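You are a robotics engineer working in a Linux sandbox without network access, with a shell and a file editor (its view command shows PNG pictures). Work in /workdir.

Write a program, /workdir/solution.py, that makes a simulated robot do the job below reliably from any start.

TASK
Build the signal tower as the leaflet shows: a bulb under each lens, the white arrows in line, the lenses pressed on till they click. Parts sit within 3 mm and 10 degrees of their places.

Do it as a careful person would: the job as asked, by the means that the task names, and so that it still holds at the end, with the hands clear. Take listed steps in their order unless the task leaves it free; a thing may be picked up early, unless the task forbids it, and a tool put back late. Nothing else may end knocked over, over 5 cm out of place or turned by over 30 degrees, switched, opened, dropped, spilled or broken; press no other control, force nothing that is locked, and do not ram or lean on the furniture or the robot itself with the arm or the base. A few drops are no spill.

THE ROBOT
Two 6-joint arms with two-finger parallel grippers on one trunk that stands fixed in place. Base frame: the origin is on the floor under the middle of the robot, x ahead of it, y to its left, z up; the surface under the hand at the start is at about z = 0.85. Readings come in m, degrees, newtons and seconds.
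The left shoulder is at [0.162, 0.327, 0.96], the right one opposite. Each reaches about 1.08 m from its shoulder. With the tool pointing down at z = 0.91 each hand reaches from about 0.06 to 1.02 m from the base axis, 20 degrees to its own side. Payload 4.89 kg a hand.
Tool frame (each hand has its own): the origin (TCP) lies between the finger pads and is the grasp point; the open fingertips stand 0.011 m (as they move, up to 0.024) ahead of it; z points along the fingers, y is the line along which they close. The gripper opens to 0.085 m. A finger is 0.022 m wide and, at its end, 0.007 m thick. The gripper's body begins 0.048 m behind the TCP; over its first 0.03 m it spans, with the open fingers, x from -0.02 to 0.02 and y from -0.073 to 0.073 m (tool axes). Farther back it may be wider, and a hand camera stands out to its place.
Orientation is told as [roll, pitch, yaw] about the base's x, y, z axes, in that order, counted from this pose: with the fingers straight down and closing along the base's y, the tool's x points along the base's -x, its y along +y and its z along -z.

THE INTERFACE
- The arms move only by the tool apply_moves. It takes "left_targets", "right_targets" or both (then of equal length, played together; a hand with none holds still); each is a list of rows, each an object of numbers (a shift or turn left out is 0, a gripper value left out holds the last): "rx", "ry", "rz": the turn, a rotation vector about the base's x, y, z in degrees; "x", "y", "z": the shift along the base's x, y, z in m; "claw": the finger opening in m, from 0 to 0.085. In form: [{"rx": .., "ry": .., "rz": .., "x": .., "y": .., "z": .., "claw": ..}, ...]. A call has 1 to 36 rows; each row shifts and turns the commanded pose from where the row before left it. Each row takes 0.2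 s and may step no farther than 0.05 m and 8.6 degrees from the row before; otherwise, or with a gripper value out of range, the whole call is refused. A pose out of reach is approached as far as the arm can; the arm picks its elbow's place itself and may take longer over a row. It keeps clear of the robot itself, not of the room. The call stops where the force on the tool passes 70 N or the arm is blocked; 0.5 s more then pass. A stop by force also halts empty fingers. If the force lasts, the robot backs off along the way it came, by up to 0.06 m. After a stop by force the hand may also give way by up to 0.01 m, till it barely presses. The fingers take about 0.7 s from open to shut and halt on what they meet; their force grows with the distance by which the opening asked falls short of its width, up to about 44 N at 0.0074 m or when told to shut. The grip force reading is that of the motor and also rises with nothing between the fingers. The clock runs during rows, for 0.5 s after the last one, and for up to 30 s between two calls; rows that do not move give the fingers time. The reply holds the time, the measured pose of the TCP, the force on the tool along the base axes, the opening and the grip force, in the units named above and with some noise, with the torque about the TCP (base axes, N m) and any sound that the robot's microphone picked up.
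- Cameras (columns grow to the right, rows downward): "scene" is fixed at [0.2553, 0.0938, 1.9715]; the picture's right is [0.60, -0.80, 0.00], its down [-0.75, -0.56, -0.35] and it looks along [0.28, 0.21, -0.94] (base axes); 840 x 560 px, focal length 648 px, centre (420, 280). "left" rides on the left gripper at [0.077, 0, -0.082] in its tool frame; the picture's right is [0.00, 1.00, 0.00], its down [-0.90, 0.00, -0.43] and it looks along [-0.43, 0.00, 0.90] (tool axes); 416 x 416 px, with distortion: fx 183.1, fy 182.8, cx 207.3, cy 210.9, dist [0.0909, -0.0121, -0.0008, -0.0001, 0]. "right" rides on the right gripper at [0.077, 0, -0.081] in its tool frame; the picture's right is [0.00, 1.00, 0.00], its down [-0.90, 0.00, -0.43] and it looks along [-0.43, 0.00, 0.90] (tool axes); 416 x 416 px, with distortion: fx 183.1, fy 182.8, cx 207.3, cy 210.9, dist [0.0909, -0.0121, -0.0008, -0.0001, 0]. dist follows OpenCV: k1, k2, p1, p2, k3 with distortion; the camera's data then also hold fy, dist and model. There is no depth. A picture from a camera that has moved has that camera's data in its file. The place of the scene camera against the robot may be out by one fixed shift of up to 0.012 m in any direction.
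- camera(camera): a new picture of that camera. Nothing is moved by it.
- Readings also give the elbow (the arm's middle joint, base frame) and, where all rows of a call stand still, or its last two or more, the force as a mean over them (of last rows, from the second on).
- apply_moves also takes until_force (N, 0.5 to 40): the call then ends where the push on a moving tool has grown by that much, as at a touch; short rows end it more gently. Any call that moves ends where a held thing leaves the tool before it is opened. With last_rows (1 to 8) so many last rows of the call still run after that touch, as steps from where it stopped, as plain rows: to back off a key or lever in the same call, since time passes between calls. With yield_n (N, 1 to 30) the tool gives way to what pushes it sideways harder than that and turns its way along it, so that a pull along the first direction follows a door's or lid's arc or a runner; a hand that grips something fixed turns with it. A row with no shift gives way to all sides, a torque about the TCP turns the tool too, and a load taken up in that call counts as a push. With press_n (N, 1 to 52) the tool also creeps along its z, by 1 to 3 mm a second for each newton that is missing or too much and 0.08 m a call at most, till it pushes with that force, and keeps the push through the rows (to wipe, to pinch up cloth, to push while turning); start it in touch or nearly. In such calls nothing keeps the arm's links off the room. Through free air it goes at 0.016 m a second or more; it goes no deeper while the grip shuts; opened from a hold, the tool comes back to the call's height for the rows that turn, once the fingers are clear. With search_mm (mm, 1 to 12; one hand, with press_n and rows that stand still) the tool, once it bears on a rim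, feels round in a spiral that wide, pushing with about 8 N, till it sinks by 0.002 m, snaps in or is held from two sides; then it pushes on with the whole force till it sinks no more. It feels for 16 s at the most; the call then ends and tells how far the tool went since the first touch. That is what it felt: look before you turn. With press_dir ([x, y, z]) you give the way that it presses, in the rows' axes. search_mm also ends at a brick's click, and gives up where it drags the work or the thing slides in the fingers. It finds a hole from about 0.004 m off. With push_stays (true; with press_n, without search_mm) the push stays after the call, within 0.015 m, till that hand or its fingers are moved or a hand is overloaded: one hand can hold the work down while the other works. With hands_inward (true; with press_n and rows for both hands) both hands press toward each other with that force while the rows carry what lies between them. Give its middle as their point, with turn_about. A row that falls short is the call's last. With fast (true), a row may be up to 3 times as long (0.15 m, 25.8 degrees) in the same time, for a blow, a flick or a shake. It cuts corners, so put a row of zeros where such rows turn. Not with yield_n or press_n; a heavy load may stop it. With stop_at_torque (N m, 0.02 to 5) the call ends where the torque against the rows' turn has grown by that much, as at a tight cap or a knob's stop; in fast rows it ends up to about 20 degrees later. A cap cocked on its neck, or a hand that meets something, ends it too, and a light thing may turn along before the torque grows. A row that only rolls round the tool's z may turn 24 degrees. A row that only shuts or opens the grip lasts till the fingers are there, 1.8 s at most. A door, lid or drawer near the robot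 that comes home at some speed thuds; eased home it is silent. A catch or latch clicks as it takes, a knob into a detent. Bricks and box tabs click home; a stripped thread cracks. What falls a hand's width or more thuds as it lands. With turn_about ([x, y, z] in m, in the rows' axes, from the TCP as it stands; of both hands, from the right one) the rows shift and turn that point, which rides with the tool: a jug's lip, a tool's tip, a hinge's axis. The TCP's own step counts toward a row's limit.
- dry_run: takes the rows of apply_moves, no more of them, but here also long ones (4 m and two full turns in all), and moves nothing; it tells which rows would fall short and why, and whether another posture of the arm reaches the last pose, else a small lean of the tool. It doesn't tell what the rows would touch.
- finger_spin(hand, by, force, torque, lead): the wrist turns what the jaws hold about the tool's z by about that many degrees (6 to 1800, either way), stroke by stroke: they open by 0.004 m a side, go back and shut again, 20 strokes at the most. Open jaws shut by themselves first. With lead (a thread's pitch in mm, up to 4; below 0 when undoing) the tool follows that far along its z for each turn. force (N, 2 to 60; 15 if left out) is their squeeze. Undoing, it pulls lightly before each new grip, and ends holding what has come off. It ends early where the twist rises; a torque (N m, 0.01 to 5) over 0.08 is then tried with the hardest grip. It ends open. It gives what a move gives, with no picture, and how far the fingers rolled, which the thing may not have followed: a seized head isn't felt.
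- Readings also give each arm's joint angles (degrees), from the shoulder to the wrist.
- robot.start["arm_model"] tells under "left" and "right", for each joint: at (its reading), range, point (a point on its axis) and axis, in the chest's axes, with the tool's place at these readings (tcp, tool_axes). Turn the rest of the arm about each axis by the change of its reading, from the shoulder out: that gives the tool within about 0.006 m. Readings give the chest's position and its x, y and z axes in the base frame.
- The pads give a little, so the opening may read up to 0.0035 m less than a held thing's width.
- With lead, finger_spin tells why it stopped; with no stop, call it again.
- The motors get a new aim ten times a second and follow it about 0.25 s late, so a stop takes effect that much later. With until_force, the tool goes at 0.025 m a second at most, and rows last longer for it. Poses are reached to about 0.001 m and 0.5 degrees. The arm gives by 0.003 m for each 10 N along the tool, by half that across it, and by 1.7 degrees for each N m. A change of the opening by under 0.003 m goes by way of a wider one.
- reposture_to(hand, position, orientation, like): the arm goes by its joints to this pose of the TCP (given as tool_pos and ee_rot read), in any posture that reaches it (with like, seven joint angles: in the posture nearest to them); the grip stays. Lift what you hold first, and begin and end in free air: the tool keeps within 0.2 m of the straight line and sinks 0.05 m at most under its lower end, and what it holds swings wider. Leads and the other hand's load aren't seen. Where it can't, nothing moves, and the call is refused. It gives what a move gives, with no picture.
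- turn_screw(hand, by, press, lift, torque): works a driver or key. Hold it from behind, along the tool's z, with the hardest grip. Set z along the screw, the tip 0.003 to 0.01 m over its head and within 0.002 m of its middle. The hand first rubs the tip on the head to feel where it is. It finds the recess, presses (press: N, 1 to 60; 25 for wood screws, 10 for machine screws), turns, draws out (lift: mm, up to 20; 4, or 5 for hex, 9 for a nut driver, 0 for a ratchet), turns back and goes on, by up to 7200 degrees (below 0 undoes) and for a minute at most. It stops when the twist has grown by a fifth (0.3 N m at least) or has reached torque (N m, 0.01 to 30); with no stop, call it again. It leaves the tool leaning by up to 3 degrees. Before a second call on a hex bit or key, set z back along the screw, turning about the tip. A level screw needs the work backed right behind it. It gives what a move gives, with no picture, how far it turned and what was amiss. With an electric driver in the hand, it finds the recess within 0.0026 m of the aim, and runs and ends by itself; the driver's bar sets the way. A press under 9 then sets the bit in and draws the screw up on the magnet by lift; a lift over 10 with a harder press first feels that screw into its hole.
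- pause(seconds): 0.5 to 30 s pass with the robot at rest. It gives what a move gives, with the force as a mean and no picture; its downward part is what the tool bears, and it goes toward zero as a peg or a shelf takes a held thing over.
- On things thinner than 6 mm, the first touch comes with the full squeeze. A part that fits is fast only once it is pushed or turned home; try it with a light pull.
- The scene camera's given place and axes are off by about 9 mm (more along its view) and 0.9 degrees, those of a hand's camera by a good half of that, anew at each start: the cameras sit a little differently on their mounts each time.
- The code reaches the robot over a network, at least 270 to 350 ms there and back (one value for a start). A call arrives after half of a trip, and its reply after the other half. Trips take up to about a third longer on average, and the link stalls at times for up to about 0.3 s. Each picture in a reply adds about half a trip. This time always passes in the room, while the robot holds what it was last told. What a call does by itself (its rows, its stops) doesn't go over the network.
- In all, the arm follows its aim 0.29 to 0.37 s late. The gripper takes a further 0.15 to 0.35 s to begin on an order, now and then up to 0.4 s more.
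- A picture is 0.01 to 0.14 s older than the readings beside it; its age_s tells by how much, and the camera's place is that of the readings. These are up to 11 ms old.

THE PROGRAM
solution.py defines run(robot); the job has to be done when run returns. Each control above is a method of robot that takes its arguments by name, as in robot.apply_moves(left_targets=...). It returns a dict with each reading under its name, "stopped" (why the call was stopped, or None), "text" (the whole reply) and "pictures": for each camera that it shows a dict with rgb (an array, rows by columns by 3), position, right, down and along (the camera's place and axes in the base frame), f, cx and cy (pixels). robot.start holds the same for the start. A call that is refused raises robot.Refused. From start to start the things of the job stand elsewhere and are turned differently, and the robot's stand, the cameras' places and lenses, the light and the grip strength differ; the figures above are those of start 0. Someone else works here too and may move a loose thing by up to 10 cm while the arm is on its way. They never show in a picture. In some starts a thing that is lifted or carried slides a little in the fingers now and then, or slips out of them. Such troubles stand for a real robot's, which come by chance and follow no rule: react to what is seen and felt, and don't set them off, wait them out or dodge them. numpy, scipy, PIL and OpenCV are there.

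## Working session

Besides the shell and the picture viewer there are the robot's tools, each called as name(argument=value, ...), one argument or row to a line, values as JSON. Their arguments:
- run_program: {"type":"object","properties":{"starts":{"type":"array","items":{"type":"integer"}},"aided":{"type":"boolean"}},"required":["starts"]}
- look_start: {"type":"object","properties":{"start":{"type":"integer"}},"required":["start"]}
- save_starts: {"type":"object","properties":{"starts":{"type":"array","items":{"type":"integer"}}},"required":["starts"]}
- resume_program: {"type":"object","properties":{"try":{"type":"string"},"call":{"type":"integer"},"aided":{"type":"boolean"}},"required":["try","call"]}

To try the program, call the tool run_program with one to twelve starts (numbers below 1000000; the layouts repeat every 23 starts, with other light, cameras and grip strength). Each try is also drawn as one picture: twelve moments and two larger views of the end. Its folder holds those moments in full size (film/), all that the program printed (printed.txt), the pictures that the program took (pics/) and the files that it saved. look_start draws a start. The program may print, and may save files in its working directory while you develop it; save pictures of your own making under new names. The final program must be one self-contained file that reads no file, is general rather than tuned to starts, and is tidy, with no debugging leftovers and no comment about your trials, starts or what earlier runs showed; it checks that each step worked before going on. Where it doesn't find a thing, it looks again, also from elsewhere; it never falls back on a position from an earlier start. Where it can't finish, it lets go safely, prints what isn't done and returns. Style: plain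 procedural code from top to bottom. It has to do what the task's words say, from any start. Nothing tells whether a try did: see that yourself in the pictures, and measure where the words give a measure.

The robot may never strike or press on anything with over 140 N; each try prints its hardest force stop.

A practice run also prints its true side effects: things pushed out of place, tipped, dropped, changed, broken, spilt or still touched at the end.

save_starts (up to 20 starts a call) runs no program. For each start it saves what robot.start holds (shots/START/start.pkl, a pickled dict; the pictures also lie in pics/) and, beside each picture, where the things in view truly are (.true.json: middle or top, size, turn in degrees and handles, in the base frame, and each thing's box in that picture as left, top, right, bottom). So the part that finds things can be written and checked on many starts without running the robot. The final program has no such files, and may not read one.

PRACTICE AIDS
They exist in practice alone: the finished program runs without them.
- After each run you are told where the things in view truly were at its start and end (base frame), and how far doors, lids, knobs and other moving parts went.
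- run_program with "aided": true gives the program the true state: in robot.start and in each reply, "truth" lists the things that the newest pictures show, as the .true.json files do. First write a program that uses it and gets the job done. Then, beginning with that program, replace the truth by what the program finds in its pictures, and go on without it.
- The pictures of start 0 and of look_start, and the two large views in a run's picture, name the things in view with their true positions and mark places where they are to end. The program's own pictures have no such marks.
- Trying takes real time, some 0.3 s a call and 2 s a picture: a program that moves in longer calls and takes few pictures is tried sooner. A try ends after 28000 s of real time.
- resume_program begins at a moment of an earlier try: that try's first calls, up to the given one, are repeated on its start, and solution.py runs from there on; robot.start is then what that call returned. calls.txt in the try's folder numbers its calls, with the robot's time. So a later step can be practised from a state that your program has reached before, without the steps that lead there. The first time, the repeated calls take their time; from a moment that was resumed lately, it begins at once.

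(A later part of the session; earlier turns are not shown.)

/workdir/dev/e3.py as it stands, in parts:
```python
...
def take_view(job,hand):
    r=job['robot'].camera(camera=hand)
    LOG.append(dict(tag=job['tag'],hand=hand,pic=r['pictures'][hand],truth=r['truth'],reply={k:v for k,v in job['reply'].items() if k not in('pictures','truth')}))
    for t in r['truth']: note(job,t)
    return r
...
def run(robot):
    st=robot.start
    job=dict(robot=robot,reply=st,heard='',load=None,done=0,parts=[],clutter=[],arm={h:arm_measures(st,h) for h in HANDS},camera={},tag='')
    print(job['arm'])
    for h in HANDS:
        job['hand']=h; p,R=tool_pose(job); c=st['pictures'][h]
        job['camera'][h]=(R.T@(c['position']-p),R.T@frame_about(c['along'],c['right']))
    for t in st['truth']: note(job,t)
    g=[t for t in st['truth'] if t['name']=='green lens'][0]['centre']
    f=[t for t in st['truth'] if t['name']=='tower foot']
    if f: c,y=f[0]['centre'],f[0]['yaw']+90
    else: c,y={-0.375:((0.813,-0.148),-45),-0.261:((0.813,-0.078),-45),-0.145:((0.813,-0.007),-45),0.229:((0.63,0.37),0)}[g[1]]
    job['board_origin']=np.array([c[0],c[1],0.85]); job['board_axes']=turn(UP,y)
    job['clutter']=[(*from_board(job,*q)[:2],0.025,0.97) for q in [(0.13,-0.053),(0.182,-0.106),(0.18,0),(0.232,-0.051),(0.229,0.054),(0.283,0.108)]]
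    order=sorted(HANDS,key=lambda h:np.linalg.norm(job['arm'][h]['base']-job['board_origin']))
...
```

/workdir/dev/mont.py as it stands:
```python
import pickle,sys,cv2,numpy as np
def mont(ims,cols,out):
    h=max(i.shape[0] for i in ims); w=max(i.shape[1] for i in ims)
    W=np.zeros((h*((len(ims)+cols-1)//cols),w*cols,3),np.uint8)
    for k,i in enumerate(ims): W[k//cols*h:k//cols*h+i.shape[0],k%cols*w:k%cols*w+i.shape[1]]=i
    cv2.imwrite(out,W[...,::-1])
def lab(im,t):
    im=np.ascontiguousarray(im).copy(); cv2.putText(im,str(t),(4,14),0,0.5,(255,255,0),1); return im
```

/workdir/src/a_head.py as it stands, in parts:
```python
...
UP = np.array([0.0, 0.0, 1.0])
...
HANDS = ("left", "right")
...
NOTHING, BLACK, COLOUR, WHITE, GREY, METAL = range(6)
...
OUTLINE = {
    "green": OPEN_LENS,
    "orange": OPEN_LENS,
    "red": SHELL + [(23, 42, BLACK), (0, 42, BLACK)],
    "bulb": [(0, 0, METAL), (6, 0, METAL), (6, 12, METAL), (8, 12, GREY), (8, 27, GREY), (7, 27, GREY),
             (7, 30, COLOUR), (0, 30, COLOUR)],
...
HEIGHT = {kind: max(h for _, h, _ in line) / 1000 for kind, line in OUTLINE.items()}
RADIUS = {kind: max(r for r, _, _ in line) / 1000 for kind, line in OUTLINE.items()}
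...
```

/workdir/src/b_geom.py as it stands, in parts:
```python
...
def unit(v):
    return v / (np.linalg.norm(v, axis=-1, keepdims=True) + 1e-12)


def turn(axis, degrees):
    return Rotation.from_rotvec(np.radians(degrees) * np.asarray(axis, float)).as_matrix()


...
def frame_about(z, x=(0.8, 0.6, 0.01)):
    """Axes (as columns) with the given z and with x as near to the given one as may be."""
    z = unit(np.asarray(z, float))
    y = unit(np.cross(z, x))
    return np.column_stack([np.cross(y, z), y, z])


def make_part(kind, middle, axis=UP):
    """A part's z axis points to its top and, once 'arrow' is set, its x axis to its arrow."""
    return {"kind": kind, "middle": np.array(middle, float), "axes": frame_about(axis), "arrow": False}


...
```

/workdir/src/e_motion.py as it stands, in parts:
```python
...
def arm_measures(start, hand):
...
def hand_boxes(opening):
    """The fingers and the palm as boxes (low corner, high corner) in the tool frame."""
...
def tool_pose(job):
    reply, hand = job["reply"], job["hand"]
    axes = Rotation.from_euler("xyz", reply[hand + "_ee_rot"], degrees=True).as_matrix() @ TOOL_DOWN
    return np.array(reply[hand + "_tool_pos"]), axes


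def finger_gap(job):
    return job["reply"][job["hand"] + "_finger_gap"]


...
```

run_program(
  starts=[2,6,10,15,16,17,19,3],
  aided=true,
)

```text
start 2: the program ran to its end; ended at 122 s after 57 calls; force stops 0; side effects: none; picture: runs/007_start2/film.png
truly, at the start (base frame, m): bulb middle [0.409, 0.502, 0.858], turned 93.0 degrees; bulb middle [0.615, 0.622, 0.865], turned -38.0 degrees; bulb middle [0.643, 0.455, 0.865], turned -106.0 degrees; green lens middle [0.529, 0.171, 0.886], turned 82.0 degrees; orange lens middle [0.568, 0.323, 0.886], turned -170.0 degrees; red lens middle [0.411, 0.303, 0.871], turned -10.0 degrees; tower foot middle [0.53, 0.42, 0.903], turned -90.0 degrees; grey kit board middle [0.525, 0.42, 0.86], turned -90.0 degrees; black cylinder middle [0.66, 0.367, 0.909], turned 21.0 degrees; black cylinder middle [0.71, 0.42, 0.909], turned -16.0 degrees; black cylinder middle [0.759, 0.474, 0.909], turned -53.0 degrees; black cylinder middle [0.712, 0.314, 0.909], turned 58.0 degrees; black cylinder middle [0.762, 0.369, 0.909], turned 95.0 degrees; black cylinder middle [0.813, 0.528, 0.909], turned -90.0 degrees
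truly, at the end (base frame, m): bulb middle [0.409, 0.502, 0.858], turned 93.0 degrees; bulb middle [0.615, 0.622, 0.865], turned -38.0 degrees; bulb middle [0.643, 0.455, 0.865], turned -106.0 degrees; green lens middle [0.529, 0.171, 0.886], turned 82.0 degrees; orange lens middle [0.568, 0.323, 0.886], turned -170.0 degrees; red lens middle [0.411, 0.303, 0.871], turned -10.0 degrees; tower foot middle [0.53, 0.42, 0.903], turned -90.0 degrees; grey kit board middle [0.525, 0.42, 0.86], turned -90.0 degrees
truly, parts that move: emergency stop button slides from 0 (shut) to 5 (open) mm: 0 at the start, 0 to 0 on the way, 0 at the end; loose back film margin turns from -100 (shut) to 100 (open) degrees: -0 at the start, -0 to -0 on the way, -0 at the end
{'left': {'base': array([0.0601, 0.4201, 0.9601]), 'length': np.float64(0.817018149431649), 'wrist': np.float64(0.09997534999999998), 'offset': np.float64(-0.13396810999999997), 'tool': np.float64(0.24205006130542833)}, 'right': {'base': array([ 0.0601, -0.4199,  0.9601]), 'length': np.float64(0.8170258726702189), 'wrist': np.float64(0.09998729), 'offset': np.float64(0.13399939999999996), 'tool': np.float64(0.24201001658488072)}}
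park True
survey True 6.8
survey True 9.9
survey True 13.0
survey True 16.8
survey True 22.4
foot True 25.6 [0.0, 0.6, -89.7]
foot True 29.0 [0.1, -19.3, -45.3]
foot True 32.2 [-0.1, -29.4, 0.2]
foot True 35.8 [0.0, 15.5, 44.9]
foot True 39.2 [0.0, -4.5, 89.8]
  err [-0.4  0.1 -0.3] [0. 0. 0.]
  err [ 0.4  0.2 -0.1] [-0.1  0.  -0. ]
  err [0.5 0.2 0.7] [0. 0. 0.]
  err [-0.5 -0.8 -0.3] [-0.1  0.  -0. ]
bulb0 45 True 50.1 [-0.4, -14.8, 58.5] None
bulb0 -45 True 54.4 [0.2, -14.4, -32.0] None
bulb1 -45 True 57.5 [-0.4, -14.4, -24.7] None
bulb1 45 True 61.7 [0.3, -14.3, 64.9] None
bulb2 45 True 64.7 [-16.3, -11.4, 56.4] None
bulb2 -45 True 70.7 [0.0, -14.8, -41.5] None
green3 -120 True 77.2 [0.1, -14.2, -147.8] None
green3 0 True 82.2 [-0.1, -14.9, -28.2] None
green3 120 True 87.2 [0.0, -14.2, 92.1] None
orange4 120 True 89.9 [0.1, -14.6, 94.2] None
orange4 0 True 95.7 [-0.1, -14.3, -11.0] None
orange4 -120 True 102.4 [-0.1, -14.3, -130.6] None
red5 -120 True 106.4 [-0.1, -14.7, -138.4] None
red5 0 True 111.4 [0.0, -14.8, -18.5] None
red5 120 True 116.4 [0.0, -14.4, 101.3] None

start 6: the program ran to its end; ended at 123 s after 57 calls; force stops 0; side effects: none; picture: runs/007_start6/film.png
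truly, at the start (base frame, m): bulb middle [0.532, 0.57, 0.865], turned -80.0 degrees; bulb middle [0.672, 0.657, 0.858], turned 2.0 degrees; bulb middle [0.506, 0.199, 0.865], turned 151.0 degrees; green lens middle [0.528, 0.366, 0.881], turned 170.0 degrees; orange lens middle [0.727, 0.558, 0.88], turned 163.0 degrees; red lens middle [0.52, 0.44, 0.871], turned -97.0 degrees; tower foot middle [0.63, 0.37, 0.903], turned -90.0 degrees; grey kit board middle [0.625, 0.37, 0.86], turned -90.0 degrees
truly, at the end (base frame, m): bulb middle [0.532, 0.57, 0.865], turned -80.0 degrees; bulb middle [0.672, 0.657, 0.858], turned 2.0 degrees; bulb middle [0.506, 0.199, 0.865], turned 151.0 degrees; green lens middle [0.528, 0.366, 0.881], turned 170.0 degrees; orange lens middle [0.752, 0.5, 0.874], turned -104.0 degrees; red lens middle [0.52, 0.44, 0.871], turned -97.0 degrees
truly, parts that move: loose front film margin turns from -100 (shut) to 100 (open) degrees: 0.1 at the start, 0.1 to 0.1 on the way, 0.1 at the end
{'left': {'base': array([0.0602, 0.4201, 0.96  ]), 'length': np.float64(0.8169513891595033), 'wrist': np.float64(0.10005843000000002), 'offset': np.float64(-0.13399125), 'tool': np.float64(0.24211000704906777)}, 'right': {'base': array([ 0.0602, -0.4199,  0.96  ]), 'length': np.float64(0.8170103239299629), 'wrist': np.float64(0.10000536999999994), 'offset': np.float64(0.13398406000000004), 'tool': np.float64(0.24209002349024994)}}
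park True
survey True 7.1
survey True 10.2
survey True 13.4
survey True 17.4
survey True 23.1
foot True 26.4 [0.1, 0.6, -90.0]
foot True 30.0 [-0.2, -19.8, -44.9]
foot True 33.2 [0.1, -29.4, -0.1]
foot True 36.9 [0.2, 15.5, 45.2]
foot True 40.4 [0.0, -4.4, 90.1]
  err [-1.   0.2 -0.2] [0. 0. 0.]
  err [0.  0.4 0.5] [0. 0. 0.]
  err [ 0.1 -0.7 -0.3] [0. 0. 0.]
  err [-0.1  0.5 -0.4] [0. 0. 0.]
bulb0 45 True 51.3 [-0.1, -14.6, 62.8] None
bulb0 -45 True 55.6 [0.1, -14.3, -27.0] None
bulb1 -45 True 58.7 [-0.3, -14.7, -9.1] None
bulb1 45 True 62.8 [0.2, -14.3, 66.4] None
bulb2 45 True 69.1 [0.0, -14.7, 19.0] None
bulb2 -45 True 73.4 [-0.1, -14.1, -71.5] None
green3 -120 True 76.9 [0.1, -14.6, -126.4] None
green3 0 True 83.2 [0.1, -14.4, -6.8] None
green3 120 True 88.3 [0.0, -14.7, 113.3] None
orange4 120 True 93.0 [-0.3, -14.4, 132.2] None
orange4 0 True 98.2 [0.2, -14.7, 11.7] None
orange4 -120 True 103.3 [-0.2, -14.1, -108.1] None
red5 -120 True 106.6 [0.0, -14.6, -117.4] None
red5 0 True 111.7 [0.3, -14.6, 2.6] None
red5 120 True 116.9 [0.0, -14.5, 122.5] None

start 10: the program ran to its end; ended at 126 s after 57 calls; force stops 0; side effects: none; picture: runs/007_start10/film.png
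truly, at the start (base frame, m): bulb middle [0.384, 0.613, 0.865], turned -11.0 degrees; bulb middle [0.527, 0.348, 0.877], turned -178.0 degrees; bulb middle [0.413, 0.471, 0.865], turned 8.0 degrees; green lens middle [0.631, 0.231, 0.88], turned 48.0 degrees; orange lens middle [0.465, 0.295, 0.886], turned 77.0 degrees; red lens middle [0.382, 0.126, 0.871], turned 87.0 degrees; tower foot middle [0.53, 0.42, 0.903], turned -90.0 degrees; grey kit board middle [0.525, 0.42, 0.86], turned -90.0 degrees; black cylinder middle [0.66, 0.367, 0.909], turned 21.0 degrees; black cylinder middle [0.71, 0.42, 0.909], turned -16.0 degrees
truly, at the end (base frame, m): bulb middle [0.384, 0.613, 0.865], turned -11.0 degrees; bulb middle [0.527, 0.348, 0.877], turned -178.0 degrees; bulb middle [0.413, 0.471, 0.865], turned 8.0 degrees; green lens middle [0.655, 0.153, 0.874], turned -4.0 degrees; orange lens middle [0.465, 0.295, 0.886], turned 77.0 degrees; red lens middle [0.382, 0.126, 0.871], turned 87.0 degrees; tower foot middle [0.53, 0.42, 0.903], turned -90.0 degrees; grey kit board middle [0.525, 0.42, 0.86], turned -90.0 degrees
{'left': {'base': array([0.06  , 0.42  , 0.9599]), 'length': np.float64(0.8171243903447439), 'wrist': np.float64(0.09991692000000006), 'offset': np.float64(-0.13397241), 'tool': np.float64(0.24203000442230174)}, 'right': {'base': array([ 0.06  , -0.42  ,  0.9599]), 'length': np.float64(0.8170108358013877), 'wrist': np.float64(0.09997975), 'offset': np.float64(0.13402794999999995), 'tool': np.float64(0.24209000218987886)}}
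park True
survey True 7.1
survey True 10.3
survey True 13.6
survey True 17.5
survey True 23.2
foot True 26.5 [0.2, 0.5, -90.1]
foot True 30.0 [-0.1, -19.3, -45.0]
foot True 33.3 [0.1, -29.6, -0.1]
foot True 37.0 [0.1, 15.5, 44.8]
foot True 40.5 [-0.3, -4.4, 90.1]
  err [-0.5 -0.4 -0.1] [0. 0. 0.]
  err [0.6 0.2 0.9] [0. 0. 0.]
  err [-0.4 -0.4 -0.2] [0. 0. 0.]
  err [-0.4 -0.4 -0.3] [0. 0. 0.]
bulb0 45 True 51.6 [0.1, -14.3, 75.9] None
bulb0 -45 True 55.9 [-0.2, -14.6, -13.9] None
bulb1 -45 True 61.2 [0.1, -14.5, -69.2] None
bulb1 45 True 67.9 [0.3, -14.4, 51.5] None
bulb2 45 True 72.4 [0.0, -14.5, 52.7] None
bulb2 -45 True 76.8 [0.0, -14.6, -36.6] None
green3 -120 True 83.9 [0.1, -14.2, -138.4] None
green3 0 True 89.0 [-0.3, -14.3, -18.2] None
green3 120 True 94.1 [0.4, -14.7, 101.5] None
orange4 120 True 97.5 [0.2, -14.3, 103.0] None
orange4 0 True 102.6 [-0.4, -14.5, -17.0] None
orange4 -120 True 107.7 [0.1, -14.4, -137.3] None
red5 -120 True 110.8 [0.1, -14.5, -162.1] None
red5 0 True 115.9 [0.0, -14.3, -42.8] None
red5 120 True 120.6 [0.2, -14.5, 62.7] None

start 15: the program ran to its end; ended at 132 s after 57 calls; force stops 0; side effects: none; picture: runs/007_start15/film.png
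truly, at the start (base frame, m): bulb middle [0.757, 0.381, 0.865], turned 106.0 degrees; bulb middle [0.68, 0.584, 0.877], turned -88.0 degrees; bulb middle [0.526, 0.516, 0.865], turned -16.0 degrees; green lens middle [0.588, 0.229, 0.886], turned 73.0 degrees; orange lens middle [0.523, 0.575, 0.88], turned -180.0 degrees; red lens middle [0.492, 0.332, 0.871], turned 28.0 degrees; emergency stop button middle [0.638, 0.936, 0.995], slid to 0.0 (shut 0.0, open 0.005)
truly, at the end (base frame, m): bulb middle [0.757, 0.381, 0.865], turned 106.0 degrees; bulb middle [0.68, 0.584, 0.877], turned -88.0 degrees; bulb middle [0.526, 0.516, 0.865], turned -16.0 degrees; green lens middle [0.588, 0.229, 0.886], turned 73.0 degrees; orange lens middle [0.498, 0.635, 0.874], turned -100.0 degrees; red lens middle [0.492, 0.332, 0.871], turned 28.0 degrees
truly, parts that move: emergency stop button slides from 0 (shut) to 5 (open) mm: 0 at the start, 0 to 0 on the way, 0 at the end; loose front film margin turns from -100 (shut) to 100 (open) degrees: 0.1 at the start, 0.1 to 0.1 on the way, 0.1 at the end
{'left': {'base': array([0.0599, 0.42  , 0.96  ]), 'length': np.float64(0.8170224986639191), 'wrist': np.float64(0.09994155000000006), 'offset': np.float64(-0.13395922999999998), 'tool': np.float64(0.2419900155380712)}, 'right': {'base': array([ 0.0599, -0.42  ,  0.96  ]), 'length': np.float64(0.8171100189877339), 'wrist': np.float64(0.09997392000000002), 'offset': np.float64(0.13395936), 'tool': np.float64(0.2421000165222942)}}
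park True
survey True 8.0
survey True 11.4
survey True 14.9
survey True 18.8
survey True 24.7
foot True 28.1 [0.2, 0.4, -90.1]
foot True 31.6 [0.0, -19.3, -45.0]
foot True 35.0 [-0.1, -29.7, 0.0]
foot True 38.8 [0.3, 15.5, 45.4]
foot True 42.4 [0.3, -4.2, 89.8]
  err [-0.3  0.3 -0.1] [0. 0. 0.]
  err [-0.3  0.3  0. ] [0. 0. 0.]
  err [ 0.7 -0.1 -0.2] [0. 0. 0.]
  err [-1.4 -0.2 -0.4] [0. 0. 0.]
bulb0 45 True 54.9 [0.1, -2.6, 41.9] None
bulb0 -45 True 60.5 [-0.1, -14.3, -48.3] None
bulb1 -45 True 63.7 [0.0, -14.6, -30.1] None
bulb1 45 True 68.1 [0.3, -14.2, 59.9] None
bulb2 45 True 72.5 [0.0, -14.8, 56.6] None
bulb2 -45 True 78.7 [16.0, -11.1, -56.0] None
green3 -120 True 85.2 [0.3, -14.3, -140.1] None
green3 0 True 90.4 [0.1, -14.6, -19.5] None
green3 120 True 95.5 [0.1, -14.6, 99.9] None
orange4 120 True 101.3 [0.0, -14.4, 146.3] None
orange4 0 True 106.5 [0.4, -14.2, 26.2] None
orange4 -120 True 111.7 [-0.2, -14.8, -94.0] None
red5 -120 True 115.5 [-0.1, -14.3, -131.3] None
red5 0 True 120.6 [0.3, -14.2, -11.4] None
red5 120 True 125.9 [0.1, -14.7, 108.5] None

start 16: the program ran to its end; ended at 136 s after 57 calls; force stops 0; side effects: none; picture: runs/007_start16/film.png
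truly, at the start (base frame, m): bulb middle [0.906, -0.174, 0.865], turned -33.0 degrees; bulb middle [0.632, -0.164, 0.865], turned 110.0 degrees; bulb middle [0.863, 0.102, 0.865], turned -22.0 degrees; green lens middle [0.774, -0.261, 0.886], turned -42.0 degrees; orange lens middle [1.023, -0.081, 0.88], turned -160.0 degrees; red lens middle [0.691, -0.29, 0.883], turned -39.0 degrees
truly, at the end (base frame, m): bulb middle [0.906, -0.174, 0.865], turned -33.0 degrees; bulb middle [0.632, -0.164, 0.865], turned 110.0 degrees; bulb middle [0.863, 0.102, 0.865], turned -22.0 degrees; green lens middle [0.711, -0.21, 0.886], turned -48.0 degrees; orange lens middle [1.023, -0.081, 0.88], turned -160.0 degrees; red lens middle [0.691, -0.29, 0.883], turned -39.0 degrees
truly, parts that move: emergency stop button slides from 0 (shut) to 5 (open) mm: 0 at the start, 0 to 0 on the way, 0 at the end
{'left': {'base': array([0.06  , 0.42  , 0.9601]), 'length': np.float64(0.816946533116503), 'wrist': np.float64(0.09999486000000002), 'offset': np.float64(-0.13393773), 'tool': np.float64(0.24200000037805308)}, 'right': {'base': array([ 0.06  , -0.42  ,  0.9601]), 'length': np.float64(0.8170026695045465), 'wrist': np.float64(0.09993472), 'offset': np.float64(0.13402085999999996), 'tool': np.float64(0.2420000000033862)}}
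park True
survey True 8.1
survey True 10.9
survey True 14.0
survey True 17.9
survey True 23.8
foot True 26.9 [0.0, 0.7, -135.1]
foot True 29.9 [18.1, -16.0, -113.5]
foot True 33.6 [0.2, -29.8, -45.4]
foot True 37.1 [0.0, 3.4, 0.4]
foot True 40.4 [0.1, -4.3, 44.8]
  err [-0.7 -1.2  0.1] [0. 0. 0.]
  err [0.7 0.2 0.1] [0. 0. 0.]
  err [ 0.2 -0.6  0.3] [0. 0. 0.]
  err [0.  0.9 0.2] [0. 0. 0.]
bulb0 45 True 52.0 [0.1, -2.5, 61.1] None
bulb0 -45 True 57.9 [-0.1, -14.8, -43.7] None
bulb1 -45 True 62.0 [-16.4, -11.2, 1.5] None
bulb1 45 True 65.8 [0.0, -2.7, 69.3] None
bulb2 45 True 71.3 [-15.8, -11.4, 100.8] None
bulb2 -45 True 76.8 [16.1, -11.5, -34.7] None
green3 -120 True 82.8 [15.9, -11.1, -130.6] None
green3 0 True 89.7 [0.1, -2.5, 12.6] None
green3 120 True 96.0 [0.0, -14.5, 132.5] None
orange4 120 True 101.8 [-20.9, -22.4, 73.8] None
orange4 0 True 105.9 [-21.3, -22.4, 43.6] None
orange4 -120 True 111.3 [21.1, -22.5, -49.6] None
red5 -120 True 116.8 [-0.1, -14.5, -108.4] None
red5 0 True 123.2 [-0.1, 9.7, 11.2] None
red5 120 True 128.1 [16.2, -11.6, 108.4] None

start 17: the program ran to its end; ended at 128 s after 57 calls; force stops 0; side effects: none; picture: runs/007_start17/film.png
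truly, at the start (base frame, m): bulb middle [0.628, 0.462, 0.877], turned -89.0 degrees; bulb middle [0.759, 0.387, 0.865], turned 63.0 degrees; bulb middle [0.508, 0.258, 0.865], turned 175.0 degrees; green lens middle [0.578, 0.122, 0.886], turned -27.0 degrees; orange lens middle [0.515, 0.616, 0.874], turned -38.0 degrees; red lens middle [0.701, 0.479, 0.883], turned -17.0 degrees; tower foot middle [0.63, 0.37, 0.903], turned -90.0 degrees; grey kit board middle [0.625, 0.37, 0.86], turned -90.0 degrees; black cylinder middle [0.76, 0.317, 0.909], turned 21.0 degrees
truly, at the end (base frame, m): bulb middle [0.628, 0.462, 0.877], turned -89.0 degrees; bulb middle [0.759, 0.387, 0.865], turned 63.0 degrees; bulb middle [0.508, 0.258, 0.865], turned 175.0 degrees; green lens middle [0.578, 0.122, 0.886], turned -27.0 degrees; orange lens middle [0.515, 0.616, 0.874], turned -38.0 degrees; red lens middle [0.701, 0.479, 0.883], turned -17.0 degrees
truly, parts that move: emergency stop button slides from 0 (shut) to 5 (open) mm: 0 at the start, 0 to 0 on the way, 0 at the end; loose front film margin turns from -100 (shut) to 100 (open) degrees: 0.1 at the start, 0.1 to 0.1 on the way, 0.1 at the end
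{'left': {'base': array([0.0598, 0.4199, 0.9601]), 'length': np.float64(0.8170404212879426), 'wrist': np.float64(0.09998910000000007), 'offset': np.float64(-0.13403231), 'tool': np.float64(0.24210000001067233)}, 'right': {'base': array([ 0.0598, -0.4201,  0.9601]), 'length': np.float64(0.8169767287588133), 'wrist': np.float64(0.09999149000000004), 'offset': np.float64(0.13397636), 'tool': np.float64(0.24210000031145762)}}
park True
survey True 8.0
survey True 11.3
survey True 14.3
survey True 18.1
survey True 23.8
foot True 27.0 [0.2, 0.6, -89.7]
foot True 30.6 [-0.2, -19.8, -45.0]
foot True 33.8 [0.3, -29.2, -0.2]
foot True 37.4 [0.2, 15.0, 45.2]
foot True 40.8 [-0.1, -4.5, 90.1]
  err [-0.8 -0.5  0.7] [0. 0. 0.]
  err [0.4 0.5 0. ] [0. 0. 0.]
  err [0.3 0.5 0.1] [0. 0. 0.]
  err [-0.1 -0.5  0.1] [0. 0. 0.]
bulb0 45 True 51.5 [0.0, -14.4, 49.4] None
bulb0 -45 True 57.3 [0.2, -14.5, -40.8] None
bulb1 -45 True 61.5 [0.0, -14.9, -47.7] None
bulb1 45 True 67.8 [-16.2, -11.2, 65.3] None
bulb2 45 True 72.3 [0.1, -14.5, 24.9] None
bulb2 -45 True 76.6 [-0.2, -14.7, -64.8] None
green3 -120 True 81.3 [0.3, -14.5, -149.8] None
green3 0 True 86.4 [0.1, -14.6, -29.8] None
green3 120 True 91.4 [-0.3, -14.6, 90.1] None
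orange4 120 True 97.7 [0.2, -14.4, 143.4] None
orange4 0 True 102.7 [0.2, -14.6, 23.3] None
orange4 -120 True 107.7 [0.1, -14.6, -96.5] None
red5 -120 True 111.0 [-0.2, -14.5, -114.7] None
red5 0 True 116.0 [0.2, -14.7, 5.4] None
red5 120 True 121.0 [-0.1, -14.4, 125.2] None

start 19: the program ran to its end; ended at 128 s after 57 calls; force stops 0; side effects: none; picture: runs/007_start19/film.png
truly, at the start (base frame, m): bulb middle [0.72, -0.1, 0.865], turned 154.0 degrees; bulb middle [0.812, -0.03, 0.877], turned 89.0 degrees; bulb middle [0.799, -0.253, 0.877], turned -19.0 degrees; green lens middle [0.612, -0.375, 0.874], turned 61.0 degrees; orange lens middle [1.0, -0.103, 0.874], turned 101.0 degrees; red lens middle [0.577, -0.143, 0.871], turned -86.0 degrees
truly, at the end (base frame, m): bulb middle [0.72, -0.1, 0.865], turned 154.0 degrees; bulb middle [0.812, -0.03, 0.877], turned 89.0 degrees; bulb middle [0.799, -0.253, 0.877], turned -19.0 degrees; green lens middle [0.612, -0.375, 0.874], turned 61.0 degrees; orange lens middle [1.0, -0.103, 0.874], turned 101.0 degrees; red lens middle [0.625, -0.09, 0.871], turned -85.0 degrees
truly, parts that move: emergency stop button slides from 0 (shut) to 5 (open) mm: 0 at the start, 0 to 0 on the way, 0 at the end
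{'left': {'base': array([0.0602, 0.42  , 0.9599]), 'length': np.float64(0.817092839423835), 'wrist': np.float64(0.09990711999999999), 'offset': np.float64(-0.13403432999999995), 'tool': np.float64(0.24200000001821145)}, 'right': {'base': array([ 0.0602, -0.42  ,  0.9599]), 'length': np.float64(0.8171128139535289), 'wrist': np.float64(0.09991507999999998), 'offset': np.float64(0.1339818), 'tool': np.float64(0.2420100140724964)}}
park True
survey True 8.0
survey True 11.1
survey True 14.2
survey True 18.1
survey True 24.0
foot True 27.1 [0.3, 0.7, -134.8]
foot True 30.9 [0.1, -19.5, -75.2]
foot True 33.8 [-0.1, -29.5, -45.0]
foot True 37.3 [4.5, 16.2, -23.4]
foot True 41.2 [0.1, -4.1, 45.1]
  err [-1.   0.   0.7] [-0.   0.  -0.1]
  err [ 0.1  0.  -0.1] [-0.   0.  -0.1]
  err [0.1 0.  0. ] [-0.   0.  -0.1]
  err [0.5 0.6 0. ] [-0.   0.  -0.1]
bulb0 45 True 52.8 [-16.4, -11.2, 93.9] None
bulb0 -45 True 57.7 [0.2, -14.6, -19.2] None
bulb1 -45 True 60.4 [-0.1, -14.4, -17.7] None
bulb1 45 True 64.7 [0.2, -14.5, 72.3] None
bulb2 45 True 69.7 [-0.2, -14.7, 42.9] None
bulb2 -45 True 73.8 [-0.2, -14.4, -31.8] None
green3 -120 True 78.3 [0.4, -26.1, -115.9] None
green3 0 True 84.2 [0.2, -2.7, 4.5] None
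green3 120 True 91.0 [-0.1, -14.5, 124.8] None
orange4 120 True 97.0 [-0.2, -26.3, 48.5] None
orange4 0 True 99.9 [0.1, -26.6, 19.0] None
orange4 -120 True 104.0 [20.9, -22.1, -66.0] None
red5 -120 True 109.8 [0.2, -14.7, -91.7] None
red5 0 True 114.8 [0.1, -14.2, 28.4] None
red5 120 True 120.0 [0.1, -14.6, 147.7] None

start 3: the program ran to its end; ended at 123 s after 57 calls; force stops 0; side effects: none; picture: runs/007_start3/film.png
truly, at the start (base frame, m): bulb middle [0.589, 0.651, 0.858], turned -8.0 degrees; bulb middle [0.408, 0.31, 0.865], turned -85.0 degrees; bulb middle [0.615, 0.528, 0.865], turned -74.0 degrees; green lens middle [0.627, 0.446, 0.88], turned 87.0 degrees; orange lens middle [0.485, 0.236, 0.886], turned 142.0 degrees; red lens middle [0.381, 0.505, 0.871], turned -11.0 degrees; tower foot middle [0.53, 0.37, 0.903], turned -90.0 degrees; grey kit board middle [0.525, 0.37, 0.86], turned -90.0 degrees; black cylinder middle [0.71, 0.37, 0.909], turned -16.0 degrees; emergency stop button middle [0.538, 0.936, 0.995], slid to 0.0 (shut 0.0, open 0.005); loose back film margin middle [0.674, 0.901, 1.019], turned to -0.0 degrees (shut -100.0, open 100.0); black cylinder middle [0.759, 0.424, 0.909], turned -53.0 degrees; black cylinder middle [0.66, 0.317, 0.909], turned 21.0 degrees; black cylinder middle [0.813, 0.478, 0.909], turned -90.0 degrees; wooden dowel middle [0.573, 0.94, 0.899], turned -55.0 degrees; black cylinder middle [0.762, 0.319, 0.909], turned 95.0 degrees
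truly, at the end (base frame, m): bulb middle [0.589, 0.651, 0.858], turned -8.0 degrees; bulb middle [0.408, 0.31, 0.865], turned -85.0 degrees; bulb middle [0.615, 0.528, 0.865], turned -74.0 degrees; green lens middle [0.627, 0.446, 0.88], turned 87.0 degrees; orange lens middle [0.485, 0.236, 0.886], turned 142.0 degrees; red lens middle [0.381, 0.505, 0.871], turned -11.0 degrees; tower foot middle [0.53, 0.37, 0.903], turned -90.0 degrees; grey kit board middle [0.525, 0.37, 0.86], turned -90.0 degrees
truly, parts that move: emergency stop button slides from 0 (shut) to 5 (open) mm: 0 at the start, 0 to 0 on the way, 0 at the end; loose back film margin turns from -100 (shut) to 100 (open) degrees: -0 at the start, -0 to -0 on the way, -0 at the end; loose front film margin turns from -100 (shut) to 100 (open) degrees: 0.1 at the start, 0.1 to 0.1 on the way, 0.1 at the end
{'left': {'base': array([0.06  , 0.4199, 0.9601]), 'length': np.float64(0.8170129250344875), 'wrist': np.float64(0.10000311999999999), 'offset': np.float64(-0.13397375000000003), 'tool': np.float64(0.2421000000520139)}, 'right': {'base': array([ 0.06  , -0.4201,  0.9601]), 'length': np.float64(0.8169604767580578), 'wrist': np.float64(0.099977268669996), 'offset': np.float64(0.13395273999999996), 'tool': np.float64(0.24210002351593302)}}
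park True
survey True 6.5
survey True 9.7
survey True 12.7
survey True 16.5
survey True 22.1
foot True 25.3 [0.3, 0.9, -89.8]
foot True 28.6 [-0.3, -19.9, -45.0]
foot True 31.9 [0.0, -29.2, -0.3]
foot True 35.4 [0.3, 15.4, 44.8]
foot True 38.8 [-0.5, -4.5, 90.3]
  err [ 0.2  0.6 -0.4] [0. 0. 0.]
  err [ 1.   0.  -0.5] [0. 0. 0.]
  err [-1.5 -0.2  0.4] [0. 0. 0.]
  err [-0.7  0.2  0.5] [0. 0. 0.]
bulb0 45 True 49.5 [0.2, -14.5, 68.5] None
bulb0 -45 True 53.7 [0.2, -14.6, -21.4] None
bulb1 -45 True 57.6 [-0.2, -14.3, -62.6] None
bulb1 45 True 61.9 [-0.2, -14.6, 27.5] None
bulb2 45 True 67.0 [0.0, -14.4, 56.1] None
bulb2 -45 True 72.4 [-0.4, -14.7, -34.0] None
green3 -120 True 76.2 [0.3, -14.4, -102.5] None
green3 0 True 80.8 [0.0, -14.7, 2.7] None
green3 120 True 87.4 [-0.2, -14.4, 122.5] None
orange4 120 True 92.4 [0.0, -14.7, 96.7] None
orange4 0 True 97.4 [-0.1, -14.5, -23.5] None
orange4 -120 True 102.4 [0.0, -14.3, -143.4] None
red5 -120 True 107.2 [0.2, -14.6, -105.2] None
red5 0 True 112.2 [-0.2, -14.4, 14.9] None
red5 120 True 117.2 [0.1, -14.7, 134.7] None
```

```bash
cd /workdir; ls runs; grep -h err runs/*/printed.txt; grep -c False runs/*/printed.txt
```

```text
004_start19
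005_start0
006_start0
007_start10
007_start15
007_start16
007_start17
007_start19
007_start2
007_start3
007_start6
  err [-0.5 -0.4 -0.1] [0. 0. 0.]
  err [0.6 0.2 0.9] [0. 0. 0.]
  err [-0.4 -0.4 -0.2] [0. 0. 0.]
  err [-0.4 -0.4 -0.3] [0. 0. 0.]
  err [-0.3  0.3 -0.1] [0. 0. 0.]
  err [-0.3  0.3  0. ] [0. 0. 0.]
  err [ 0.7 -0.1 -0.2] [0. 0. 0.]
  err [-1.4 -0.2 -0.4] [0. 0. 0.]
  err [-0.7 -1.2  0.1] [0. 0. 0.]
  err [0.7 0.2 0.1] [0. 0. 0.]
  err [ 0.2 -0.6  0.3] [0. 0. 0.]
  err [0.  0.9 0.2] [0. 0. 0.]
  err [-0.8 -0.5  0.7] [0. 0. 0.]
  err [0.4 0.5 0. ] [0. 0. 0.]
  err [0.3 0.5 0.1] [0. 0. 0.]
  err [-0.1 -0.5  0.1] [0. 0. 0.]
  err [-1.   0.   0.7] [-0.   0.  -0.1]
  err [ 0.1  0.  -0.1] [-0.   0.  -0.1]
  err [0.1 0.  0. ] [-0.   0.  -0.1]
  err [0.5 0.6 0. ] [-0.   0.  -0.1]
  err [-0.4  0.1 -0.3] [0. 0. 0.]
  err [ 0.4  0.2 -0.1] [-0.1  0.  -0. ]
  err [0.5 0.2 0.7] [0. 0. 0.]
  err [-0.5 -0.8 -0.3] [-0.1  0.  -0. ]
  err [ 0.2  0.6 -0.4] [0. 0. 0.]
  err [ 1.   0.  -0.5] [0. 0. 0.]
  err [-1.5 -0.2  0.4] [0. 0. 0.]
  err [-0.7  0.2  0.5] [0. 0. 0.]
  err [-1.   0.2 -0.2] [0. 0. 0.]
  err [0.  0.4 0.5] [0. 0. 0.]
  err [ 0.1 -0.7 -0.3] [0. 0. 0.]
  err [-0.1  0.5 -0.4] [0. 0. 0.]
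runs/005_start0/printed.txt:0
runs/006_start0/printed.txt:0
runs/007_start10/printed.txt:0
runs/007_start15/printed.txt:0
runs/007_start16/printed.txt:0
runs/007_start17/printed.txt:0
runs/007_start19/printed.txt:0
runs/007_start2/printed.txt:0
runs/007_start3/printed.txt:0
runs/007_start6/printed.txt:0
```

```bash
cd /workdir
cat > src/c_vision.py <<'E'
# ---------------------------------------------------------------- pictures

def ramp(value, zero, one):
    return np.clip((value - zero) / (one - zero), 0, 1)


def make_view(job, camera, picture):
    """A picture scaled so that the table top is a neutral 1, with its camera's data."""
    rgb = picture["rgb"].astype(np.float32)
    sample = rgb[::4, ::4].reshape(-1, 3)
    sample = sample[sample.max(axis=1) < 253]
    ranked = sample[np.argsort(sample.min(axis=1))]
    white = ranked[int(0.62 * len(ranked)):int(0.88 * len(ranked))].mean(axis=0)
    view = {"camera": camera, "rgb": rgb / white, "given_place": np.array(picture["position"], float),
            "given_axes": frame_about(picture["along"], picture["right"]),
            "focal": np.array([picture["f"], picture.get("fy", picture["f"])]),
            "centre": np.array([picture["cx"], picture["cy"]]),
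            "dist": np.array(picture.get("dist", np.zeros(5)), float),
            "mount": job["mount"][camera], "fingers": np.zeros(rgb.shape[:2], np.float32)}
    if camera in HANDS:
        place, axes = job["camera"][camera]
        for low, high in hand_boxes(job["reply"][camera + "_finger_gap"]):
            corners = (np.array(list(itertools.product(*zip(low, high)))) - place) @ axes
            pixels = project(view, view["given_place"] + corners @ view["given_axes"].T)
            cv2.fillConvexPoly(view["fingers"], cv2.convexHull(np.round(pixels).astype(np.int32)), 1.0)
        view["fingers"] = cv2.dilate(view["fingers"], np.ones((3, 3)))
        view["fingers"][int(0.88 * rgb.shape[0]):] = 1
    return view


def take_view(job, camera):
    return make_view(job, camera, job["robot"].camera(camera=camera)["pictures"][camera])


def camera_pose(view, change=0.0):
    """Where the camera really is: as given, corrected for how it sits on its mount."""
    mount = view["mount"] + change
    return (view["given_place"] + view["given_axes"] @ mount[:3],
            view["given_axes"] @ cv2.Rodrigues(mount[3:])[0])


def project(view, points, change=0.0):
    place, axes = camera_pose(view, change)
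    seen = (points - place) @ axes
    depth = np.maximum(seen[..., 2], 1e-3)
    x, y = seen[..., 0] / depth, seen[..., 1] / depth
    k1, k2, p1, p2, k3 = view["dist"]
    rr = np.minimum(x * x + y * y, 3.0)
    gain = 1 + rr * (k1 + rr * (k2 + rr * k3)) + np.clip(2 * p1 * y + 2 * p2 * x, -0.1, 0.1)
    return np.stack([x * gain + p2 * rr, y * gain + p1 * rr], axis=-1) * view["focal"] + view["centre"]


def rays_through(view, pixels):
    flat = ((np.asarray(pixels, float) - view["centre"]) / view["focal"]).reshape(-1, 1, 2)
    flat = cv2.undistortPoints(flat, np.eye(3), view["dist"])[:, 0]
    return unit(np.c_[flat, np.ones(len(flat))]) @ camera_pose(view)[1].T


def sample(image, pixels, outside=0.0):
    """The image's values at any array of pixels."""
    flat = np.clip(pixels.reshape(-1, 2), -9, 9999).astype(np.float32)
    padded = np.pad(flat, ((0, 256 - len(flat) % 256), (0, 0))).reshape(-1, 256, 2)
    values = cv2.remap(image, padded, None, cv2.INTER_LINEAR, borderValue=(outside,) * 4)
    return values.reshape((-1,) + image.shape[2:])[:len(flat)].reshape(pixels.shape[:-1] + image.shape[2:])


def in_sight(view, pixels):
    return sample(view["fingers"], pixels, 1.0) < 0.01


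def brightness(rgb):
    return rgb @ np.float32([0.3, 0.55, 0.15])


def tint(rgb, kind):
    """How much of the part's colour a pixel holds."""
    r, g, b = rgb[..., 0], rgb[..., 1], rgb[..., 2]
    if kind == "green":
        return g - (r + b) / 2
    return r - (g + b) / 2 if kind == "red" else (r + g) / 2 - b


# ---------------------------------------------------------------- fitting the outlines to pictures

def eye_in_part(part, view):
    """The camera's place in the frame of the part's outline, in mm."""
    return 1000 * ((camera_pose(view)[0] - part["middle"]) @ part["axes"] + HEIGHT[part["kind"]] / 2 * UP)


def cast(kind, eye, rays):
    """The material that each ray meets first."""
    nearest, material = np.full(len(rays), np.inf), np.full(len(rays), NOTHING)
    rise = np.where(np.abs(rays[:, 2]) < 1e-9, 1e-9, rays[:, 2])
    a, b, c = rays[:, 0] ** 2 + rays[:, 1] ** 2 + 1e-12, rays[:, :2] @ eye[:2], eye[:2] @ eye[:2]
    for (r0, h0, _), (r1, h1, stuff) in zip(OUTLINE[kind], OUTLINE[kind][1:]):
        if h0 == h1:
            t = (h0 - eye[2]) / rise
            rr = (a * t + 2 * b) * t + c
            hit = (rr - r0 ** 2) * (rr - r1 ** 2) <= 0
        else:
            slope = (r1 - r0) / (h1 - h0)
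            at_eye = r0 + slope * (eye[2] - h0)
            qa, qb, qc = a - (slope * rise) ** 2, b - at_eye * slope * rise, c - at_eye ** 2
            root = qb * qb - qa * qc
            t = (-qb - np.sign(h1 - h0) * np.sqrt(np.maximum(root, 0))) / qa
            h = eye[2] + t * rise
            hit = (root > 0) & ((h - h0) * (h - h1) <= 0)
        hit &= (t > 0) & (t < nearest)
        nearest[hit], material[hit] = t[hit], stuff
    return material


def visible_edges(part, view):
    """Points where two materials meet in the view: place and crossing direction (part frame), materials."""
    kind, eye = part["kind"], eye_in_part(part, view)
    points, tangents = [], []
    for (r0, h0, _), (r1, h1, _) in zip(OUTLINE[kind], OUTLINE[kind][1:]):
        around = np.linspace(0, 2 * np.pi, int(14 * np.sqrt(r0)), endpoint=False)
        heights = np.full(len(around), float(h0))
        if r0 == r1 and h1 > h0 and np.hypot(*eye[:2]) > r0:
            levels = np.arange(h0 + 1, h1, 0.45 * np.sqrt(r0))
            limbs = np.arctan2(eye[1], eye[0]) + np.arccos(r0 / np.hypot(*eye[:2])) * np.array([-1, 1])
            around, heights = np.r_[around, np.repeat(limbs, len(levels))], np.r_[heights, levels, levels]
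        points.append(np.c_[r0 * np.cos(around), r0 * np.sin(around), heights])
        tangents.append(np.where((heights == h0)[:, None], np.c_[-np.sin(around), np.cos(around), 0 * around], UP))
    points = np.vstack(points)
    rays = unit(points - eye)
    across = unit(np.cross(rays, np.vstack(tangents)))
    probes = np.vstack([rays + pixels / view["focal"][0] * across for pixels in (-1.5, -0.02, 0.02, 1.5)])
    wide_before, before, after, wide_after = cast(kind, eye, probes).reshape(4, -1)
    keep = (before != after) & (wide_before == before) & (wide_after == after)
    return points[keep] / 1000 - HEIGHT[kind] / 2 * UP, across[keep], before[keep], after[keep]


def measure_edges(part, view, reach, held=False):
    """Looks for each expected edge within 'reach' pixels: points, normals, offsets found, weights."""
    points, across, before, after = visible_edges(part, view)
    pixels = project(view, part["middle"] + points @ part["axes"].T)
    keep = in_sight(view, pixels) | (held & (before != NOTHING) & (after != NOTHING))
    points, across, before, after, pixels = (a[keep] for a in (points, across, before, after, pixels))
    places, across = part["middle"] + points @ part["axes"].T, across @ part["axes"].T
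    along = project(view, places + 1e-3 * np.cross(across, places - camera_pose(view)[0])) - pixels
    normals = unit(along[:, ::-1] * [1, -1])
    normals *= np.sign(np.sum(normals * (project(view, places + 1e-4 * across) - pixels), axis=1))[:, None]

    shifts = np.arange(-reach - 1, reach + 1.01, 0.5)
    strips = sample(view["rgb"], pixels[:, None] + shifts[:, None] * normals[:, None])
    change = strips[:, 2:] - strips[:, :-2]
    lighter = ((before == BLACK) * 1.0 - (after == BLACK))[:, None]
    more_colour = ((after == COLOUR) * 1.0 - (before == COLOUR))[:, None]
    response = lighter * brightness(change) + more_colour * tint(change, part["kind"])
    response = np.where((lighter == 0) & (more_colour == 0), np.abs(brightness(change)), response)
    shifts = shifts[2:-2]
    left, middle, right = response[:, :-2], response[:, 1:-1], response[:, 2:]
    peaks = np.where((middle >= left) & (middle > right), np.maximum(middle, 0), 0)
    best = np.arange(len(peaks)), np.argmax(np.sqrt(peaks) * np.exp(-0.5 * (shifts / reach) ** 2), axis=1)
    bend = np.minimum(left[best] - 2 * middle[best] + right[best], -1e-6)
    offsets = shifts[best[1]] + np.clip(0.25 * (left[best] - right[best]) / bend, -0.25, 0.25)
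    return points, normals, offsets, ramp(peaks[best], 0.015, 0.09)


def moved(part, change):
    """The part shifted by change[:3] and turned about its middle by change[3:6]."""
    return dict(part, middle=part["middle"] + change[:3], axes=cv2.Rodrigues(change[3:6])[0] @ part["axes"])


def fit_edges(part, views, freedom=None, reaches=(5, 3, 2, 1.5), held=False):
    """Moves the part till its edges lie on the pictures' edges. Gives it and the share of edges matched.

    The columns of 'freedom' are the changes allowed, each at its likely size: a shift, a turn, and
    a change of the camera's mount, which is written back.
    """
    if freedom is None:
        freedom = freedoms(0.01 * np.eye(3), 0.3 * part["axes"].T[:2])
    total, matched = np.zeros(freedom.shape[1]), 0.0
    for reach in reaches:
        slopes, offsets, weights = [], [], []
        for view in views:
            points, normals, found, weight = measure_edges(part, view, reach, held)
            along_normal = []
            for change in [np.zeros(12), *(0.01 * freedom.T)]:
                other = moved(part, change)
                pixels = project(view, other["middle"] + points @ other["axes"].T, change[6:])
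                along_normal.append(np.sum(pixels * normals, axis=1))
            slopes.append((np.array(along_normal[1:]) - along_normal[0]).T / 0.01)
            offsets.append(found)
            weights.append(weight)
        slopes, offsets, weights = np.vstack(slopes), np.concatenate(offsets), np.concatenate(weights)
        if len(offsets) < 8:
            return part, 0.0
        step = np.zeros_like(total)
        for spread in reach * np.array([1, 0.6, 0.4, 0.3, 0.3]):
            weighted = slopes.T * (weights / (1 + ((offsets - slopes @ step) / spread) ** 2) ** 2) * 4
            step = np.linalg.solve(weighted @ slopes + np.eye(len(step)), weighted @ offsets - total)
        total += step
        part = moved(part, freedom @ step)
        views[0]["mount"] += (freedom @ step)[6:]
        matched = np.mean(weights * (np.abs(offsets - slopes @ step) < 0.7))
    return part, matched


def freedoms(shifts=(), turns=(), mount=False):
    columns = [np.r_[shift, np.zeros(9)] for shift in shifts]
    columns += [np.r_[np.zeros(3), axis, np.zeros(6)] for axis in turns]
    if mount:
        columns += list(np.diag([0] * 6 + [0.004] * 3 + [0.008] * 3)[6:])
    return np.array(columns).T


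E
cat > dev/ds.py <<'E'
import sys,glob,pickle,types,numpy as np,cv2,time
sys.path.insert(0,'/workdir/dev')
from mont import mont,lab
np.set_printoptions(precision=2,suppress=True,linewidth=200)
s=types.ModuleType('s')
for f in sorted(glob.glob('/workdir/src/*.py')): exec(compile(open(f).read(),f,'exec'),s.__dict__)
def load(n):
    D=pickle.load(open(f'/workdir/runs/007_start{n}/log.pkl','rb')); st=D['start']
    job=dict(reply=st,load=None,done=0,parts=[],clutter=[],arm={h:s.arm_measures(st,h) for h in s.HANDS},camera={},mount={c:np.zeros(6) for c in('left','right','scene')})
    for h in s.HANDS:
        job['hand']=h; p,R=s.tool_pose(job); c=st['pictures'][h]
        job['camera'][h]=(R.T@(c['position']-p),R.T@s.frame_about(c['along'],c['right']))
    job['board_origin']=D['origin']; job['board_axes']=s.turn(s.UP,D['yaw'])
    job['hand']=D['log'][0]['hand']
    try: job['mount'][job['hand']]+=pickle.load(open('/workdir/dev/mounts.pkl','rb'))[n]
    except Exception: pass
    V=[]
    for e in D['log']:
        job['reply']=e['reply']; v=s.make_view(job,e['hand'],e['pic']); v.update(tag=e['tag'],truth=e['truth'],target=e.get('target'),raw=e['pic']['rgb']); V.append(v)
    return job,V,D
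NS=(2,3,6,10,15,16,17,19)
def overlay(v,part,size=330,half=None,text=''):
    c=s.project(v,part['middle']); d=np.linalg.norm(part['middle']-s.camera_pose(v)[0])
    half=half or v['focal'][0]*np.hypot(s.RADIUS[part['kind']],s.HEIGHT[part['kind']]/2)/d*1.3+3
    k=size/2/half; M=np.array([[k,0,size/2-k*c[0]],[0,k,size/2-k*c[1]]])
    im=cv2.warpAffine((np.clip(v['rgb']*.7,0,1)**.75*255).astype(np.uint8),M,(size,size),flags=cv2.INTER_CUBIC)
    P=s.visible_edges(part,v)[0]
    for u in s.project(v,part['middle']+P@part['axes'].T): cv2.circle(im,tuple(np.round((M@[*u,1])*16).astype(int)),12,(255,0,255),-1,cv2.LINE_AA,4)
    return lab(im,text)
E
cat > dev/t2.py <<'E'
from ds import *
ims=[];M={};acc={}
for n in NS:
    job,V,D=load(n); job['mount'][job['hand']]*=0
    vs=[v for v in V if v['tag'] in('foot','survey')]
    true=D['origin']+[0,0,0.012+0.0415]
    foot=s.make_part('foot',true+[0.003,-0.002,0]); t=time.time()
    foot,m=s.fit_edges(foot,vs,s.freedoms(np.eye(3)*0.01,mount=True),reaches=(9,7,5,3,2,1.5,1.5))
    mo=job['mount'][job['hand']];M[n]=mo.copy()
    print(n,(foot['middle']-true)*1000,'%.2f'%m,mo[:3]*1000,np.degrees(mo[3:]),'%.1fs'%(time.time()-t), (job['camera'][job['hand']][0]+job['camera'][job['hand']][1]@mo[:3])*1000)
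    for v in vs[5:]:
        P,N,o,w=s.measure_edges(foot,v,2.5)
        X=foot['middle']+P@foot['axes'].T; u=s.project(v,X)
        dr=np.sum((s.project(v,X+1e-3*s.unit(P*[1,1,0])@foot['axes'].T)-u)*N,1); dh=np.sum((s.project(v,X+1e-3*s.UP)-u)*N,1)
        for p,a,b,oo,ww in zip(P,dr,dh,o,w):
            r=round(np.hypot(*p[:2])*1000,1);h=round(p[2]*1000+41.5,1)
            if not any(abs(r-x)<.01 and abs(h-y)<.01 for x,y,_ in s.OUTLINE['foot']): h='limb'
            if ww>.5: acc.setdefault((r,h),[]).append((a,b,oo))
    if n in(2,17): ims+=[overlay(v,foot) for v in vs[5:]]
for k,a in acc.items():
    a=np.array(a); x=np.linalg.solve(a[:,:2].T@a[:,:2]+np.eye(2),a[:,:2].T@a[:,2]); print(*k,len(a),x,'%.2f'%np.std(a[:,2]-a[:,:2]@x))
pickle.dump(M,open('/workdir/dev/mounts.pkl','wb'))
mont(ims,5,'/workdir/v/a.png')
E
python3 dev/t2.py
```

```text
2 [-0.43 -0.93  0.43] 0.71 [1.02 1.95 2.42] [0.19 0.15 0.58] 0.2s [ 74.6    0.02 -80.25]
3 [-0.83  1.13  0.73] 0.68 [ 2.17 -2.03  2.26] [0.19 0.37 0.33] 0.2s [ 78.66   3.17 -78.99]
6 [-0.78 -1.37  0.96] 0.54 [ 2.82  1.67 -6.02] [-0.01  0.34 -0.23] 0.2s [ 78.98   1.63 -87.95]
10 [-0.14 -1.41  0.69] 0.52 [  0.04  -1.17 -11.97] [ 0.24 -0.26 -0.09] 0.2s [ 83.72  -1.26 -91.99]
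15 [ 1.45 -0.73  0.47] 0.74 [-2.18  2.17 -3.16] [ 0.21  0.73 -0.1 ] 0.2s [ 75.4   -2.63 -85.49]
16 [ 8.16 -4.82 -5.92] 0.06 [  8.2  -10.56   4.49] [-1.87 -2.37  0.92] 0.2s [ 85.51   8.29 -72.61]
17 [-0.26  1.78  0.89] 0.49 [-2.55 -2.29 -0.16] [-0.29  0.34  0.71] 0.2s [ 79.33  -0.95 -81.36]
19 [ 0.1   0.08 -0.21] 0.65 [-3.63  2.1  -4.53] [-0.56 -0.24  0.12] 0.2s [ 77.35  -3.33 -86.2 ]
50.0 0.0 593 [-0.05 -0.03] 0.42
50.0 limb 95 [0.16 0.  ] 0.25
50.0 8.0 1673 [0.01 0.01] 0.73
25.0 75.0 521 [-0.25 -0.46] 0.44
21.0 82.0 380 [-0.33 -0.88] 0.62
10.0 75.0 484 [-0.52 -0.4 ] 0.84
10.0 limb 355 [ 0.07 -0.  ] 0.56
10.0 83.0 893 [ 0.24 -0.18] 0.31
6.5 83.0 338 [-0.13 -0.99] 0.37
6.5 75.0 388 [ 0.77 -0.78] 0.77
13.0 8.0 193 [-1.65  3.71] 0.25
13.0 limb 63 [-0.9 -0. ] 0.72
25.0 43.0 99 [-1.12  1.32] 0.19
25.0 limb 274 [-0.27  0.  ] 0.48
20.0 83.0 199 [ 0.56 -1.57] 0.81
17.5 83.0 23 [1.4  0.59] 1.51
13.0 43.0 3 [ 0.72 -0.17] 1.22
```

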